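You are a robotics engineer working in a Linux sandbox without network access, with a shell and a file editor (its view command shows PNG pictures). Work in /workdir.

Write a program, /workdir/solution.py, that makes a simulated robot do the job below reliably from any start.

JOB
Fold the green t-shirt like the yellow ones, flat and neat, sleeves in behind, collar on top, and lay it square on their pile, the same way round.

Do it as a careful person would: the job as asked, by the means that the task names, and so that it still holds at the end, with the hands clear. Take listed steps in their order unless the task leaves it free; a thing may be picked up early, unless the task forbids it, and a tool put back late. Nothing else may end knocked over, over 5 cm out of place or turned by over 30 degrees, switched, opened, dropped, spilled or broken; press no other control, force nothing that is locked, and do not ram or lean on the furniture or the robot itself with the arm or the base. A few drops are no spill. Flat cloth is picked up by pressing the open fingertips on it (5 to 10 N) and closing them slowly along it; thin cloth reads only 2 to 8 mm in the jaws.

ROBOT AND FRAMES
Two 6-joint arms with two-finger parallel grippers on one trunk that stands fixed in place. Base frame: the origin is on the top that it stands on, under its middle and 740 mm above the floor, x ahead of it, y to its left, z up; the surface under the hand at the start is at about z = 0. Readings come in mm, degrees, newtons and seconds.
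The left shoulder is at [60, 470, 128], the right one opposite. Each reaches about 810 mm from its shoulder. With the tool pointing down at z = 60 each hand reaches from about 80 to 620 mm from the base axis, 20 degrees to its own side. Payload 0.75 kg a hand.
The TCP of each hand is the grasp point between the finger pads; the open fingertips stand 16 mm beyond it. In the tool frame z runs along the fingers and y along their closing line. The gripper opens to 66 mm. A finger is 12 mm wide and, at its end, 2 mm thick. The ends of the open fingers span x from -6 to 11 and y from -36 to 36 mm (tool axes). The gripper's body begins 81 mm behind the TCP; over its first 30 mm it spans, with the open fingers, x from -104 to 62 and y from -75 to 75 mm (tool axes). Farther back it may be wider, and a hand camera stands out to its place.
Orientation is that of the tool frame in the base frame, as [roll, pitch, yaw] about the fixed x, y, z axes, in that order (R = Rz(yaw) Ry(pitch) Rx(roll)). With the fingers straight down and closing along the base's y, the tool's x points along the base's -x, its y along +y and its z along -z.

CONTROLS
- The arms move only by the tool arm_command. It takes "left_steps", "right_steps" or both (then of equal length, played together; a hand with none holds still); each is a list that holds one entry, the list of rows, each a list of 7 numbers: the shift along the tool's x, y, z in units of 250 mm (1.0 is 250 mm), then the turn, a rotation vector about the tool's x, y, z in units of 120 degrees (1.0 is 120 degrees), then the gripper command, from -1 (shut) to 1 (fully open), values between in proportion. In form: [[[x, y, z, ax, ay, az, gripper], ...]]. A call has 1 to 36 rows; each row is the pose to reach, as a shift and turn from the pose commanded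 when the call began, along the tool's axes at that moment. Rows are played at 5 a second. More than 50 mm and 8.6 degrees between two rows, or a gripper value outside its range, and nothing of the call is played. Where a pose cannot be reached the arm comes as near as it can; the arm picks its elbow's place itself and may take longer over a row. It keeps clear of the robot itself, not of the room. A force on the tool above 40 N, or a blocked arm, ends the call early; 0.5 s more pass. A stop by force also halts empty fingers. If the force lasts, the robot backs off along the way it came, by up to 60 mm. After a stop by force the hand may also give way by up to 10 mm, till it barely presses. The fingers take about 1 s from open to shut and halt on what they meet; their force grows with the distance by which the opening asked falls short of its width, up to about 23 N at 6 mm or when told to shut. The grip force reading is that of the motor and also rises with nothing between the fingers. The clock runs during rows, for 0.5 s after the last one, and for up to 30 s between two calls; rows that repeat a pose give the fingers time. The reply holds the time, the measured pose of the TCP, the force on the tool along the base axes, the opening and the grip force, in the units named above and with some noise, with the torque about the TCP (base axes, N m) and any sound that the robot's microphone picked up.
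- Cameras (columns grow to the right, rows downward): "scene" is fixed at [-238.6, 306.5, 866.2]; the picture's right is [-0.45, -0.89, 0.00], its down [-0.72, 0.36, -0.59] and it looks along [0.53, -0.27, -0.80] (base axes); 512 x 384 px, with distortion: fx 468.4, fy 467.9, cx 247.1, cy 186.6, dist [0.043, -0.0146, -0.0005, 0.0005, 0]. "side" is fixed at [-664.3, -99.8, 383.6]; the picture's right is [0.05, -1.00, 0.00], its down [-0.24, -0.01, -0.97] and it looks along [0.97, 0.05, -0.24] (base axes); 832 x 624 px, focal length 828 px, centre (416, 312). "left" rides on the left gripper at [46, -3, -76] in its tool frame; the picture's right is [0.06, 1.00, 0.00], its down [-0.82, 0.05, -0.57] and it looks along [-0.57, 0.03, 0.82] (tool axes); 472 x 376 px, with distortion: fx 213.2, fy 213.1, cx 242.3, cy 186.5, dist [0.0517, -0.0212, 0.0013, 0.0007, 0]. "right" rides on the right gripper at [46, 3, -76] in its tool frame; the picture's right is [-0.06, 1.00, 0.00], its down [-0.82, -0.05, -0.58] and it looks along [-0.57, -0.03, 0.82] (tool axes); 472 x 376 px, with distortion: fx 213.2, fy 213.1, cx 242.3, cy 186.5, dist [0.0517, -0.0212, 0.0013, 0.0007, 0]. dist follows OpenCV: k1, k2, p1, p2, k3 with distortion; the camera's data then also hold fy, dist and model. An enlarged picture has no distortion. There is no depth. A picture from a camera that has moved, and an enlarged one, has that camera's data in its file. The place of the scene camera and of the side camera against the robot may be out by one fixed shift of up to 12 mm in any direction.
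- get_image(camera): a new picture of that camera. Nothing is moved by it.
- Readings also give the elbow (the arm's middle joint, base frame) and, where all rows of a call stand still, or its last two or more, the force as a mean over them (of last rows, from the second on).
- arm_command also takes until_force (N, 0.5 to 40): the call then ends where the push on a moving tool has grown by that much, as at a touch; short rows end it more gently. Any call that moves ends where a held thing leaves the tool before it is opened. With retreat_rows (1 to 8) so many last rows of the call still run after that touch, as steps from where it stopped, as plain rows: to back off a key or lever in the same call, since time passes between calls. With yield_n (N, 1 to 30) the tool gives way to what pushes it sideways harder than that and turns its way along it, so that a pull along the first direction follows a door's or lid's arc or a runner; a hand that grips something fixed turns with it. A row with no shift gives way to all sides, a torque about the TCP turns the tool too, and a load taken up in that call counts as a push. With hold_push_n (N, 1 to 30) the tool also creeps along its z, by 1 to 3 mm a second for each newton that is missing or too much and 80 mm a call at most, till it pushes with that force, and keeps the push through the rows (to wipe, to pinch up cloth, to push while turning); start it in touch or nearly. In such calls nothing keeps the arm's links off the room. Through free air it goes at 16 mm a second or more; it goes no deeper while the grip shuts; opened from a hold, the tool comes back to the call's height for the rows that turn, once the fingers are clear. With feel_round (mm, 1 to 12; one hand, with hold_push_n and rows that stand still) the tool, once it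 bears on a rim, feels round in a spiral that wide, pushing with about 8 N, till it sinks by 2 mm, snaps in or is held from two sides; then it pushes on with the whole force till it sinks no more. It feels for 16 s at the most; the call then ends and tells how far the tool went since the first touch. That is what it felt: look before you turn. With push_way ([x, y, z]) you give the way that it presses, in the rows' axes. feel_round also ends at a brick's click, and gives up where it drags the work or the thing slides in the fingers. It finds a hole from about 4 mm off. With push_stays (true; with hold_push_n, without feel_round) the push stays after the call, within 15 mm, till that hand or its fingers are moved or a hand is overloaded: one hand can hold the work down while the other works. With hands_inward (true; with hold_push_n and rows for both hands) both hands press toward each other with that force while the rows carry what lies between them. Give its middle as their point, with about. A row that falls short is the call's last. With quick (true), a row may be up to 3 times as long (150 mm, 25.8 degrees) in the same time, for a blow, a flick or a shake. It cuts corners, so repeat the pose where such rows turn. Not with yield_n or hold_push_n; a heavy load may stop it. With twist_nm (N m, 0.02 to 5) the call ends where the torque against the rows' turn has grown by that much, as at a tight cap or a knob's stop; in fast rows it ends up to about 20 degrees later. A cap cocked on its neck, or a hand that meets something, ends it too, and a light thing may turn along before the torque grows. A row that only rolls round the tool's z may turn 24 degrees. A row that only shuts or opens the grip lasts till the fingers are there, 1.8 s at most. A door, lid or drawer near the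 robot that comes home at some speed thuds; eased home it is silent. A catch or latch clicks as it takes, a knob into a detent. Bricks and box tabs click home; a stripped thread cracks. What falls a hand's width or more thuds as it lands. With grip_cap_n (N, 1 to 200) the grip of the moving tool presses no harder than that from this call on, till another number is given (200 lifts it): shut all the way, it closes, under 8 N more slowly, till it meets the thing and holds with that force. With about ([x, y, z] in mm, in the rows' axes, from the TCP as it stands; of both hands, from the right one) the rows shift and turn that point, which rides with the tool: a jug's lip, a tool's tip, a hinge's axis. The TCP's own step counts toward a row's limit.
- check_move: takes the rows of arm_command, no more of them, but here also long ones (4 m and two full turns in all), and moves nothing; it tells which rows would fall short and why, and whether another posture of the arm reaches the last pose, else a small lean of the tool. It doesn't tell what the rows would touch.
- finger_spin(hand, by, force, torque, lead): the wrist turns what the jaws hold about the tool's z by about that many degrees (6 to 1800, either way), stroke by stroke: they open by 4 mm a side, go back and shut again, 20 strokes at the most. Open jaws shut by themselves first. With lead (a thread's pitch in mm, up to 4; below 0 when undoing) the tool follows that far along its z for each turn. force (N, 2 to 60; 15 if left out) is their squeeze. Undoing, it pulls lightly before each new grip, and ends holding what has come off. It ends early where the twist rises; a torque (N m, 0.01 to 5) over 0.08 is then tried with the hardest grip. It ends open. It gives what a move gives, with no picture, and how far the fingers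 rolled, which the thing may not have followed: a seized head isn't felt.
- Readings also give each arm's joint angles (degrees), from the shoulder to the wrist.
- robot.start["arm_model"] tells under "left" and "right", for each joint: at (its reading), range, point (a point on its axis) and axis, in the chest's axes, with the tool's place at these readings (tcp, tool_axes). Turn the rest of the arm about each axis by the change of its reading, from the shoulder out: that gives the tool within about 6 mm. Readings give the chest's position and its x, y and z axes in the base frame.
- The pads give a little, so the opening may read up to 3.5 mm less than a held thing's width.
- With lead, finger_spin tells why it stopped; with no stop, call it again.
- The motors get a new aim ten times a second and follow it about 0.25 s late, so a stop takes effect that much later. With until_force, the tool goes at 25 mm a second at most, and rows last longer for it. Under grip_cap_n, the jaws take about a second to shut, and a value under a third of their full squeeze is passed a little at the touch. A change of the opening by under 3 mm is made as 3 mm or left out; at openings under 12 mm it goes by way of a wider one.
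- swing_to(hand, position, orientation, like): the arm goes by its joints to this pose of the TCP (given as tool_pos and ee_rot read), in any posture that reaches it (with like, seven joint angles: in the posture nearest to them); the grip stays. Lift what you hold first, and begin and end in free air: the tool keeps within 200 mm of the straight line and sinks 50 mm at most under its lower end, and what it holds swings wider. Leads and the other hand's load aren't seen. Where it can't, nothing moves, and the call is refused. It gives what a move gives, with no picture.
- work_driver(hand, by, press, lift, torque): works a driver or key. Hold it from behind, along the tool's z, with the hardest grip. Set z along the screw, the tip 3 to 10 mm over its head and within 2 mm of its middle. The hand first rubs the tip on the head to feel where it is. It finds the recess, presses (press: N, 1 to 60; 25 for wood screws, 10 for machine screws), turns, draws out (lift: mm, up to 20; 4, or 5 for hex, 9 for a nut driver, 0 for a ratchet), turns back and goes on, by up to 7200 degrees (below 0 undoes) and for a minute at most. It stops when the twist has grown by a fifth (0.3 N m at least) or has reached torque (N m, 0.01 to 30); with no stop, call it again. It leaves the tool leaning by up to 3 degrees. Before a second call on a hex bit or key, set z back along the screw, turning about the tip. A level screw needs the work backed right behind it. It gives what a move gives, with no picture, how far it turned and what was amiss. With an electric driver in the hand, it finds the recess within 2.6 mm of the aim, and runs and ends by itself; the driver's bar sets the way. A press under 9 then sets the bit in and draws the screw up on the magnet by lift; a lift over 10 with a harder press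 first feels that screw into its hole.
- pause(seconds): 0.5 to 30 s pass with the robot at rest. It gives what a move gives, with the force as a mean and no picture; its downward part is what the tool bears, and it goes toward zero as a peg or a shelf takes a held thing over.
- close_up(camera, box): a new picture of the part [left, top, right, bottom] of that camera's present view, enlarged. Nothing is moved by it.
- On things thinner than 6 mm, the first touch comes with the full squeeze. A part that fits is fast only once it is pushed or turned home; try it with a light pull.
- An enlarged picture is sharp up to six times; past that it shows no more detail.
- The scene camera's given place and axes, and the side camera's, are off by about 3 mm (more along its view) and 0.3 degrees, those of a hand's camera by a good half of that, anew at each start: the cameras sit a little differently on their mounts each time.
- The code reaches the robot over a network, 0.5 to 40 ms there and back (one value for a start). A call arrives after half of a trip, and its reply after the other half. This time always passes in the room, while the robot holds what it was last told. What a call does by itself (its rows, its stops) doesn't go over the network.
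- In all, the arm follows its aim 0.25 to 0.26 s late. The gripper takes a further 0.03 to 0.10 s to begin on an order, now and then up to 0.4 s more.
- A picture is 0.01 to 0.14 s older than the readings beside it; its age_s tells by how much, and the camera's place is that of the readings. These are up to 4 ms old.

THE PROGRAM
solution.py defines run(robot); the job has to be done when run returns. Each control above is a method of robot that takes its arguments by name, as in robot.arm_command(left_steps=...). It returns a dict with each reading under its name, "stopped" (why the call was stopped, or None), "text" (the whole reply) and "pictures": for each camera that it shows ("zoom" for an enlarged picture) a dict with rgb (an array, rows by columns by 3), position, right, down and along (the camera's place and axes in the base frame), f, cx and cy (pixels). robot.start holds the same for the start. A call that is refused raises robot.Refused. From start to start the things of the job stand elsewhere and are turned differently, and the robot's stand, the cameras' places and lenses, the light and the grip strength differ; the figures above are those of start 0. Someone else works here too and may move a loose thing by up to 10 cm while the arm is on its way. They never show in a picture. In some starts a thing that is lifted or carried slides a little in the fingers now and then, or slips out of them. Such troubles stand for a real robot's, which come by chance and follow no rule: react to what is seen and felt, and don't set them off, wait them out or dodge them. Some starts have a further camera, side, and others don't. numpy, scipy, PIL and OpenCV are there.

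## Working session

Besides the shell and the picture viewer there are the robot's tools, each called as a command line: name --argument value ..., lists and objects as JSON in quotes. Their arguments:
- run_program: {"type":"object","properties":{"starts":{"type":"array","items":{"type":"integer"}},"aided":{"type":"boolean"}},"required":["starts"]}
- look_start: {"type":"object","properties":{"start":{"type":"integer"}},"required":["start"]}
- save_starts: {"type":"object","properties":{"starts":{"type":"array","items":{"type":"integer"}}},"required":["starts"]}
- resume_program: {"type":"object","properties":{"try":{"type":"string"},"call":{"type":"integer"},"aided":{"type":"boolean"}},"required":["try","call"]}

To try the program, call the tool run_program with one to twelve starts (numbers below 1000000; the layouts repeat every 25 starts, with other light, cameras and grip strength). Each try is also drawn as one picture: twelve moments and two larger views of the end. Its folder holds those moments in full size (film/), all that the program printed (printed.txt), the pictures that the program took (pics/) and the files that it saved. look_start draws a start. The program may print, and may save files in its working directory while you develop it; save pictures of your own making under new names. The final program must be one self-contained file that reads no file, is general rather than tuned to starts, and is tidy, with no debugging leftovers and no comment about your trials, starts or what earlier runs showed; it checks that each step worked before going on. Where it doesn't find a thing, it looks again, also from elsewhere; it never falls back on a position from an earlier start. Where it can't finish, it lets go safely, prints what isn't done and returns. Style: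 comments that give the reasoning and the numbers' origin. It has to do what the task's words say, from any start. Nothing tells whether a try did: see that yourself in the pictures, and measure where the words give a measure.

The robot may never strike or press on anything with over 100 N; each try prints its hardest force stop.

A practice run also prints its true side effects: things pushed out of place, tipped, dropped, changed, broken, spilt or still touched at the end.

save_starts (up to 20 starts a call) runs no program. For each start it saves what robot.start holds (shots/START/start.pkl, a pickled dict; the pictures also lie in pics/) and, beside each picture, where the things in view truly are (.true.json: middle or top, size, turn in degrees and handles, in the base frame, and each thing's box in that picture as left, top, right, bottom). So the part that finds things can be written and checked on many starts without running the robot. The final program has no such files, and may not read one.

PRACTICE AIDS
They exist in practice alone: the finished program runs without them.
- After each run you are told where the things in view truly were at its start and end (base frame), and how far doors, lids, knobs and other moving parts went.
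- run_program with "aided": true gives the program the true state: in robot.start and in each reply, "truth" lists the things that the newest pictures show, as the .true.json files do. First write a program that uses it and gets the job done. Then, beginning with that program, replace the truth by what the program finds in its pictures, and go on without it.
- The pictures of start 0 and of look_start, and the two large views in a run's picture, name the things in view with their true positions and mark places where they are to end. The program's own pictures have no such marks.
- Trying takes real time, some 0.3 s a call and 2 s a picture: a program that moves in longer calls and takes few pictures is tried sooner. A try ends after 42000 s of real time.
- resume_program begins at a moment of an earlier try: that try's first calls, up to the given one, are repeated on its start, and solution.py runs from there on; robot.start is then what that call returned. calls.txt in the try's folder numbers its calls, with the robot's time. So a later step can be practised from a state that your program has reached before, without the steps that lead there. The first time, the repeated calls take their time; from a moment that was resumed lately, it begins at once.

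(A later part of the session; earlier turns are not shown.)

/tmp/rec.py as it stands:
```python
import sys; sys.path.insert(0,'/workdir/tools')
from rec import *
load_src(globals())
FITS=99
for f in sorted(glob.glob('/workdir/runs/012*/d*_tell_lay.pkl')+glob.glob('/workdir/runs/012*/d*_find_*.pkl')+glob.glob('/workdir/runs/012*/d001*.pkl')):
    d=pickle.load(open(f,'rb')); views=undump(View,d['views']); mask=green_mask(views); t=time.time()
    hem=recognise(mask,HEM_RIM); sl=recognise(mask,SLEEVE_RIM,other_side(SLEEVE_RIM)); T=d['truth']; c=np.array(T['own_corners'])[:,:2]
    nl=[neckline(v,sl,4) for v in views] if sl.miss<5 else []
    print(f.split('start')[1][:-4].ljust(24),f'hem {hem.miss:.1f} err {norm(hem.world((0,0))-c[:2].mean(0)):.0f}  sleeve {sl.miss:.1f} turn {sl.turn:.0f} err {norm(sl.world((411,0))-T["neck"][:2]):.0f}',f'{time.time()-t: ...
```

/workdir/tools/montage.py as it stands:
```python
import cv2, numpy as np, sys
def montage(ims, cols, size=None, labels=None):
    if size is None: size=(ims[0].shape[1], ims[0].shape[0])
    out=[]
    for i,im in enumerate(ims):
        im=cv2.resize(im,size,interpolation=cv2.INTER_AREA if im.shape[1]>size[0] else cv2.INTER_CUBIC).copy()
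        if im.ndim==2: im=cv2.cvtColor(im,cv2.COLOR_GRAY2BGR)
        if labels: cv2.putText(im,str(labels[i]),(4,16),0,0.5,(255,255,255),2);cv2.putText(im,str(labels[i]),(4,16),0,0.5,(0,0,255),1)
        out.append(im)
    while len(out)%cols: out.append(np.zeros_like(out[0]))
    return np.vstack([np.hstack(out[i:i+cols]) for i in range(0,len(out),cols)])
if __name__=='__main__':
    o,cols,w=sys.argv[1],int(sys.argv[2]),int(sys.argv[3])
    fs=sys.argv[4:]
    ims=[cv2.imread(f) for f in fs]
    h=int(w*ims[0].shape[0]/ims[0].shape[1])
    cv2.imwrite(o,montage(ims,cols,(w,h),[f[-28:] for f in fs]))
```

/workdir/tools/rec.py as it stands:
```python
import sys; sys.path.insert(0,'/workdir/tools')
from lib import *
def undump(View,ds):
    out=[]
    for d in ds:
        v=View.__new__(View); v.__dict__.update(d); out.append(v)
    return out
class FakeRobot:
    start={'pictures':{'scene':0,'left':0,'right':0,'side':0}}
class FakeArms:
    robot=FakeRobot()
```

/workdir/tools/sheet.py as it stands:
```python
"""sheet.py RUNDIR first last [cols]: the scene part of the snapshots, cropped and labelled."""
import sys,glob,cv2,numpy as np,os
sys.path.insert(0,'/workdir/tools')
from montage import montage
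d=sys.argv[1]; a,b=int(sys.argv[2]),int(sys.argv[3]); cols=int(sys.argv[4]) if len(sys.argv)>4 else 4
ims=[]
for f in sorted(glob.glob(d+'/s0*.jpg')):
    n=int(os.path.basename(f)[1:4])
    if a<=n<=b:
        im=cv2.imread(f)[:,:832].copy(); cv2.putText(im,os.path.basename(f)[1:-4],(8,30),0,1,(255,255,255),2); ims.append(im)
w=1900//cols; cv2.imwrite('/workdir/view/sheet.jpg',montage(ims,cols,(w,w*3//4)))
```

View /workdir/view/t.jpg

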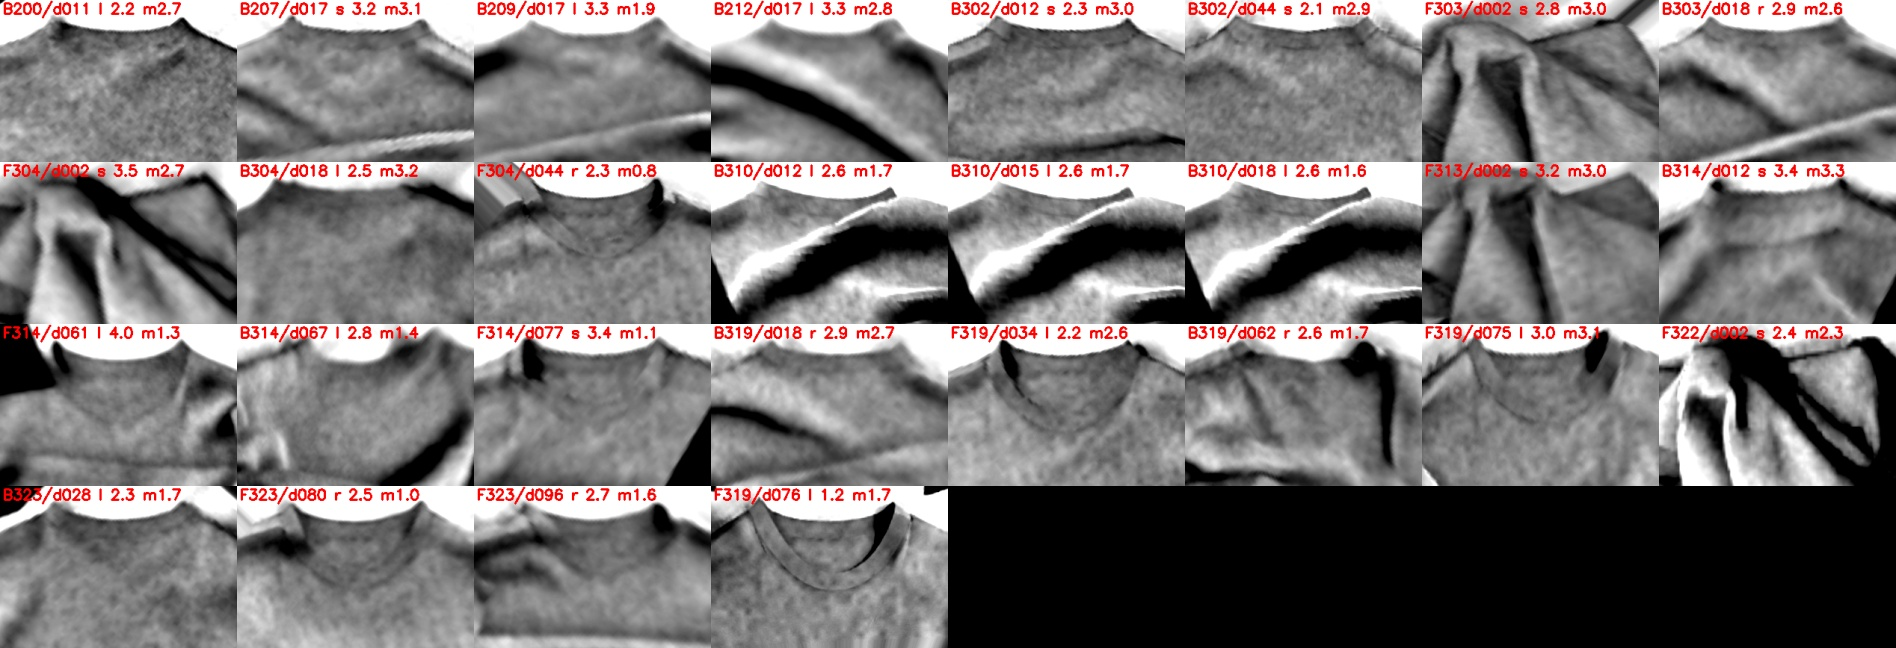

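```bash
cd /workdir; BOX="(100,700,-300,320)" python3 tools/top.py view/t.jpg 2 runs/012_start203/d024_find_strip.pkl runs/012_start206/d024_find_strip.pkl; python3 tools/sheet.py runs/012_start206 17 32 4; ls runs/012_start206 | tr '\n' ' '; ls runs/010* runs/011* | tr '\n' ' '
```

```text
calls.txt d001_get_bearings.pkl d003_pinch.pkl d007_pinch.pkl d011_tell_lay.pkl d013_pinch.pkl d017_find_ends.pkl d019_pinch.pkl d024_find_strip.pkl d026_pinch.pkl film film.png log.txt pics printed.txt s002_nip.jpg s004_trail.jpg s005_trail.jpg s006_nip.jpg s008_carry.jpg s009_lay_diagonal.jpg s010_release.jpg s012_nip.jpg s014_carry.jpg s015_lay_side.jpg s016_release.jpg s018_nip.jpg s020_carry.jpg s021_fold_sides.jpg s022_fold_sides.jpg s023_release.jpg s025_nip.jpg s027_stack.jpg s028_end.jpg solution.py state039_take_far_corners.pkl state057_lay_diagonal.pkl state078_lay_side.pkl state096_fold_sides.pkl state123_stack.pkl runs/010_start100: calls.txt film film.png pics printed.txt solution.py  runs/011_start101: calls.txt film film.png pics printed.txt solution.py 
```

View /workdir/view/t.jpg

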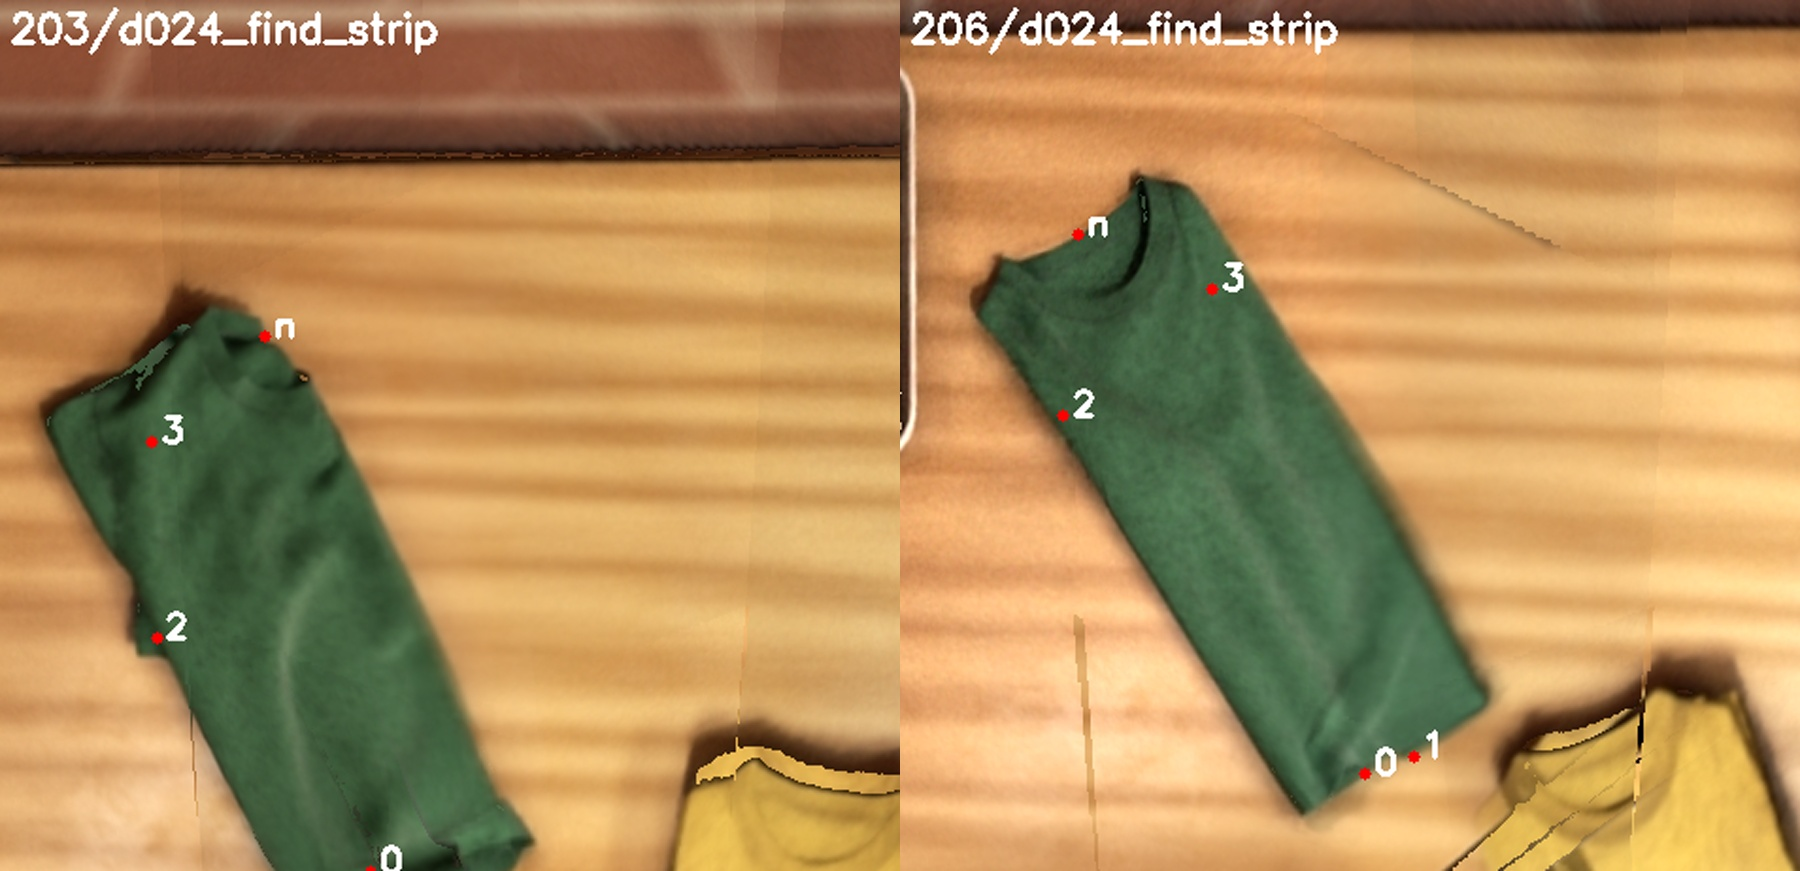

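View /workdir/view/sheet.jpg

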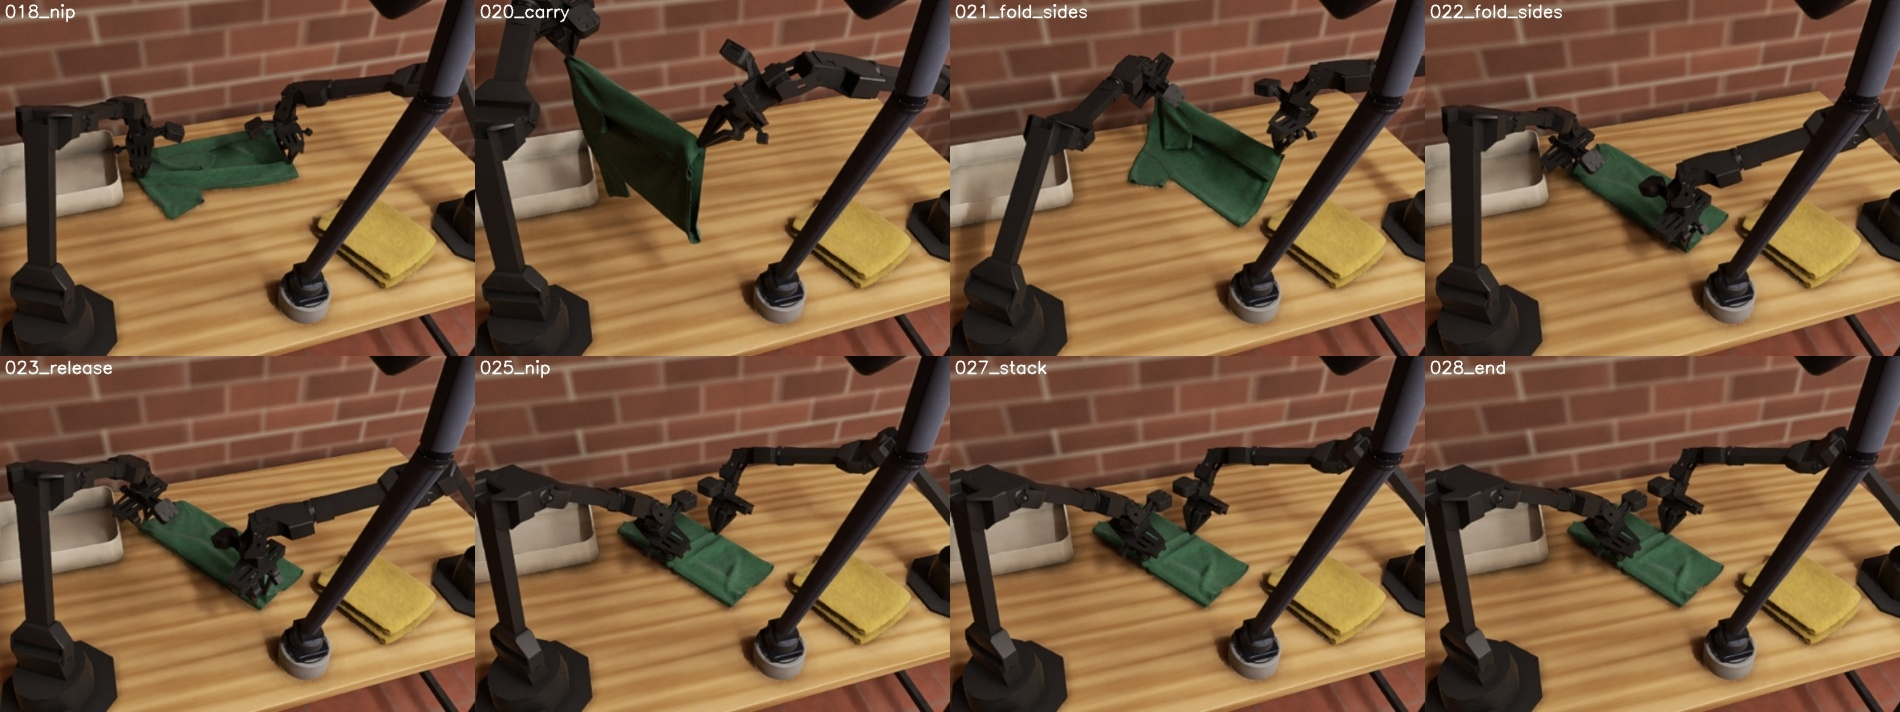

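```bash
cd /workdir; wc -l src/*.py dev/*.py; cat src/a_head.py src/b_kin.py src/c_arms.py
```

```text
   68 src/a_head.py
   72 src/b_kin.py
  132 src/c_arms.py
  161 src/d_view.py
  178 src/e_see.py
   88 src/f_room.py
  256 src/g_skills.py
  113 src/h_shirt.py
  267 src/i_job.py
   24 dev/aided1.py
   89 dev/hooks.py
    9 dev/var1.py
   13 dev/var2.py
   13 dev/var3.py
 1483 total
"""Fold the green t-shirt like the yellow ones and lay it on their pile.

Units: mm, degrees, base frame.
"""
import contextlib
import itertools

import cv2
import numpy as np
from scipy import ndimage, optimize, special
from scipy.spatial.transform import Rotation as Rot

HANDS = L, R = 'left', 'right'
SIDE, OTHER = {L: 1, R: -1}, {L: R, R: L}


class Setback(Exception):
    """A step did not work; the shirt has to be looked at anew."""


class Blocked(Setback):
    """A move was not begun, because it is out of reach or its way is not free."""


def unit(degrees):
    return np.array([np.cos(np.radians(degrees)), np.sin(np.radians(degrees))])


def heading(v):
    return float(np.degrees(np.arctan2(v[1], v[0])))


def wrap(degrees, period=360):
    return (degrees + period / 2) % period - period / 2


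def norm(v):
    return np.linalg.norm(v, axis=-1)


def at(xy, z):
    return np.array([xy[0], xy[1], z], float)


def placed(points, origin, turn):
    """Plane points, turned about zero and then shifted to origin."""
    c, s = unit(turn)
    return np.asarray(points, float) @ np.array([[c, s], [-s, c]]) + origin



def along(points, spacing=8.):
    """Evenly spread points on a line through the given ones."""
    return np.vstack([np.linspace(a, b, int(norm(np.subtract(b, a)) / spacing) + 1, endpoint=False)
                      for a, b in zip(points, points[1:])])


class Lie:
    """How a thing lies: the origin and heading of its own frame on the table."""

    def __init__(self, origin, turn):
        self.origin, self.turn = origin, turn

    def world(self, points):
        return placed(points, self.origin, self.turn)

    def own(self, points):
        return placed(points - self.origin, 0, -self.turn)

# ---------------------------------------------------------------- kinematics
# Lengths and joint ranges are those of robot.start["arm_model"]. The upper arm is bent, so the
# line from shoulder to elbow leans 11.3 degrees more than the shoulder joint reads.
SHOULDER = {h: np.array([60., 470. * SIDE[h], 128.]) for h in HANDS}
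UPPER_ARM, FOREARM, HAND, CRANK = 305.9, 300., 200., 11.3
# The elbow is kept 20 degrees short of straight, where the arm would crawl.
JOINT_MIN = np.array([-175, -104, 22, -175, -105, -175])
JOINT_MAX = np.array([175, 70, 178, 175, 126, 175])
OPEN, FINGERTIP = 66., 16.    # full opening; how far the fingertips stand beyond the TCP


def rot_y(degrees):
    c, s = unit(degrees)
    return np.array([[c, 0, s], [0, 1, 0], [-s, 0, c]])


def rot_z(degrees):
    c, s = unit(degrees)
    return np.array([[c, -s, 0], [s, c, 0], [0, 0, 1]])


def forward(hand, q):
    """TCP and tool axes (as columns) at the joint angles q."""
    base = rot_z(q[0])
    fore = base @ rot_y(q[1] + q[2])
    axes = fore @ rot_z(q[3]) @ rot_y(q[4]) @ rot_z(q[5])
    elbow = SHOULDER[hand] + UPPER_ARM * (base @ rot_y(q[1] + CRANK))[:, 2]
    return elbow + FOREARM * fore[:, 2] + HAND * axes[:, 2], axes


def inverse(hand, pos, axes):
    """Joint angles (elbow up) for a pose of the TCP, or None where it is out of reach."""
    wrist = pos - HAND * axes[:, 2] - SHOULDER[hand]
    out = np.hypot(wrist[0], wrist[1])
    span = np.hypot(out, wrist[2])
    if not 60 < span < UPPER_ARM + FOREARM:
        return None
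    at_shoulder = np.arccos((UPPER_ARM ** 2 + span ** 2 - FOREARM ** 2) / (2 * UPPER_ARM * span))
    at_elbow = np.arccos((UPPER_ARM ** 2 + FOREARM ** 2 - span ** 2) / (2 * UPPER_ARM * FOREARM))
    q0 = heading(wrist)
    q1 = np.degrees(np.arctan2(out, wrist[2]) - at_shoulder) - CRANK
    q2 = 180 - np.degrees(at_elbow) + CRANK
    rest = (rot_z(q0) @ rot_y(q1 + q2)).T @ axes
    q3 = wrap(heading(rest[:2, 2]), 180)
    rest = rot_z(q3).T @ rest
    return np.array([q0, q1, q2, q3, heading(rest[[2, 0], 2]), heading(rest[1, [1, 0]])])


def in_reach(q):
    """Whether these joint angles exist and keep 2 degrees off the stops."""
    return q is not None and min((q - JOINT_MIN).min(), (JOINT_MAX - q).min()) > 2


def joint_angles(hand, reading):
    """The six moving joints as forward() counts them; the left arm's rolls read mirrored."""
    q = np.array(reading[hand + '_joint angles'], float)[[0, 1, 3, 4, 5, 6]]
    q[[0, 3, 5]] *= -SIDE[hand]
    return q


def azimuth(hand, pos):
    return heading(np.subtract(pos[:2], SHOULDER[hand][:2]))


def turned(axes, rotvec_degrees):
    return cv2.Rodrigues(np.radians(np.float64(rotvec_degrees)))[0] @ axes


def tool_axes(yaw, lean=(0, 0)):
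    """Fingers down and closing across the heading yaw, then leant by so many degrees to x and y."""
    return turned(rot_z(yaw) @ rot_y(180), (lean[1], -lean[0], 0))

# -------------------------------------------------------------------- moving
GRIP = 20.    # N; asked for as a force, the grip is as firm on a thin wad as on a thick one


class Pose:
    """Where a hand's fingertips are to be, its yaw and lean (see tool_axes), and its opening."""

    def __init__(self, tip, yaw, lean=(0, 0), opening=OPEN):
        self.tip, self.lean = np.array(tip, float), np.array(lean, float)
        self.yaw, self.opening = yaw, opening

    def but(self, **changes):
        return Pose(**{**vars(self), **changes})

    def moved(self, xy=(0, 0), z=0., **changes):
        return self.but(tip=self.tip + at(xy, z), **changes)

    def toward(self, other, part):
        return Pose(**{k: v + (vars(other)[k] - v) * part for k, v in vars(self).items()})


class Arms:
    """Moves the hands through poses of the base frame and keeps track of what was commanded."""

    def __init__(self, robot):
        self.robot, self.reading = robot, robot.start
        self.offsets, self.room = {h: np.zeros(6) for h in HANDS}, None
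        self.commanded = {h: self.read_pose(h) for h in HANDS}
        self.pose = {h: Pose(self.tip(h), heading(-self.commanded[h][1][:2, 0]), opening=self.width(h))
                     for h in HANDS}

    def read_pose(self, hand):
        return (np.array(self.reading[hand + '_tool_pos'], float),
                Rot.from_euler('xyz', self.reading[hand + '_ee_rot'], degrees=True).as_matrix())

    def tip(self, hand):
        """Where the fingertips truly are: the reading, corrected by the joints' offsets."""
        q = joint_angles(hand, self.reading)
        tcp, axes = forward(hand, q + self.offsets[hand])
        return self.read_pose(hand)[0] + tcp - forward(hand, q)[0] + FINGERTIP * axes[:, 2]

    def width(self, hand):
        return self.reading[hand + '_gripper_width']

    def holds(self, hand):
        """Empty jaws shut to 0.0; the thinnest pinch of cloth reads over a millimetre."""
        return self.pose[hand].opening == 0 and self.width(hand) > 0.6

    def body(self, hand):
        return body(hand, joint_angles(hand, self.reading) + self.offsets[hand])

    def clearance(self, bodies):
        gaps = [self.room.clearance(balls) for balls in bodies.values()] if self.room else []
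        return min([gap_between(*bodies.values())] + gaps)

    def joints_for(self, hand, pose, most_tilt=130):
        """Joint readings for a pose. High or far poses are reached by tilting the tool outward."""
        upright, across = tool_axes(pose.yaw, pose.lean), at(unit(azimuth(hand, pose.tip) - 90), 0)
        swing = turned(np.eye(3), 3 * across)
        axes = upright
        for _ in range(0, most_tilt + 1, 3):
            q = inverse(hand, pose.tip - FINGERTIP * axes[:, 2], axes)
            if q is not None and in_reach(q - self.offsets[hand]):
                return q - self.offsets[hand]
            axes = swing @ axes
        return None

    def move(self, *legs, step=45.):
        """Go through the legs (hand -> Pose; 'step' -> mm a row) on straight lines, both hands at once."""
        hands = [h for h in HANDS if any(h in leg for leg in legs)]
        if not hands:
            return
        now, aims = dict(self.pose), []
        for leg in legs:
            end = {h: leg.get(h, now[h]) for h in hands}
            count = max(max(norm(end[h].tip - now[h].tip) / leg.get('step', step),
                            norm(at(end[h].lean - now[h].lean, end[h].yaw - now[h].yaw)) / 7.5)
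                        for h in hands)
            count = max(int(np.ceil(count)), 1)
            aims += [{h: now[h].toward(end[h], k / count) for h in hands} for k in range(1, count + 1)]
            now = end
        rows = self.rows_for(aims)
        for first in range(0, len(rows), 36):
            self.play(rows[first:first + 36])

    def rows_for(self, aims):
        """hand -> (TCP, axes, Pose) for each row, with rows added where a step would be too long."""
        rows, last = [], dict(self.commanded)
        bodies = {h: self.body(h) for h in HANDS}
        # A hand that is already too close to something may still move away from it.
        least = min(self.clearance(bodies) - 5, -5)
        for aim in aims:
            goal = {}
            for hand, pose in aim.items():
                q = self.joints_for(hand, pose)
                if q is None:
                    raise Blocked(f'the {hand} hand cannot reach {pose.tip.round()}')
                goal[hand], bodies[hand] = forward(hand, q), body(hand, q + self.offsets[hand])
            if self.clearance(bodies) < least:
                raise Blocked('the way of a hand is not free')
            shift = {h: goal[h][0] - last[h][0] for h in aim}
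            turn = {h: Rot.from_matrix(goal[h][1] @ last[h][1].T).as_rotvec(degrees=True) for h in aim}
            count = 1 + int(max(max(norm(shift[h]) / 49.5, norm(turn[h]) / 8.5) for h in aim))
            for part in np.arange(1, count + 1) / count:
                rows.append({h: (last[h][0] + part * shift[h], turned(last[h][1], part * turn[h]), aim[h])
                             for h in aim})
            last = goal
        return rows

    def play(self, rows):
        steps = {}
        for hand in rows[0]:
            origin, frame = self.commanded[hand]
            steps[hand + '_steps'] = [[
                [*map(float, frame.T @ (pos - origin) / 250),
                 *map(float, Rot.from_matrix(frame.T @ axes).as_rotvec(degrees=True) / 120),
                 float(np.clip(2 * pose.opening / OPEN - 1, -1, 1))]
                for pos, axes, pose in (row[hand] for row in rows)]]
        self.reading = self.robot.arm_command(**steps, grip_cap_n=GRIP)
        # Lag and friction leave a hand up to 30 mm off its aim; more than that is a row that fell short.
        short = ('out of reach' in self.reading['text']
                 or max(norm(self.read_pose(h)[0] - rows[-1][h][0]) for h in rows[0]) > 45)
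        if not (self.reading['stopped'] or short):
            for hand, (pos, axes, pose) in rows[-1].items():
                self.commanded[hand], self.pose[hand] = (pos, axes), pose
            return
        reached = min(rows, key=lambda row: sum(norm(self.read_pose(h)[0] - row[h][0]) for h in row))
        for hand in reached:
            self.commanded[hand] = self.read_pose(hand)
            self.pose[hand] = reached[hand][2].but(tip=self.tip(hand))
        raise Setback(self.reading['stopped'] or 'a hand fell short of its aim')
```

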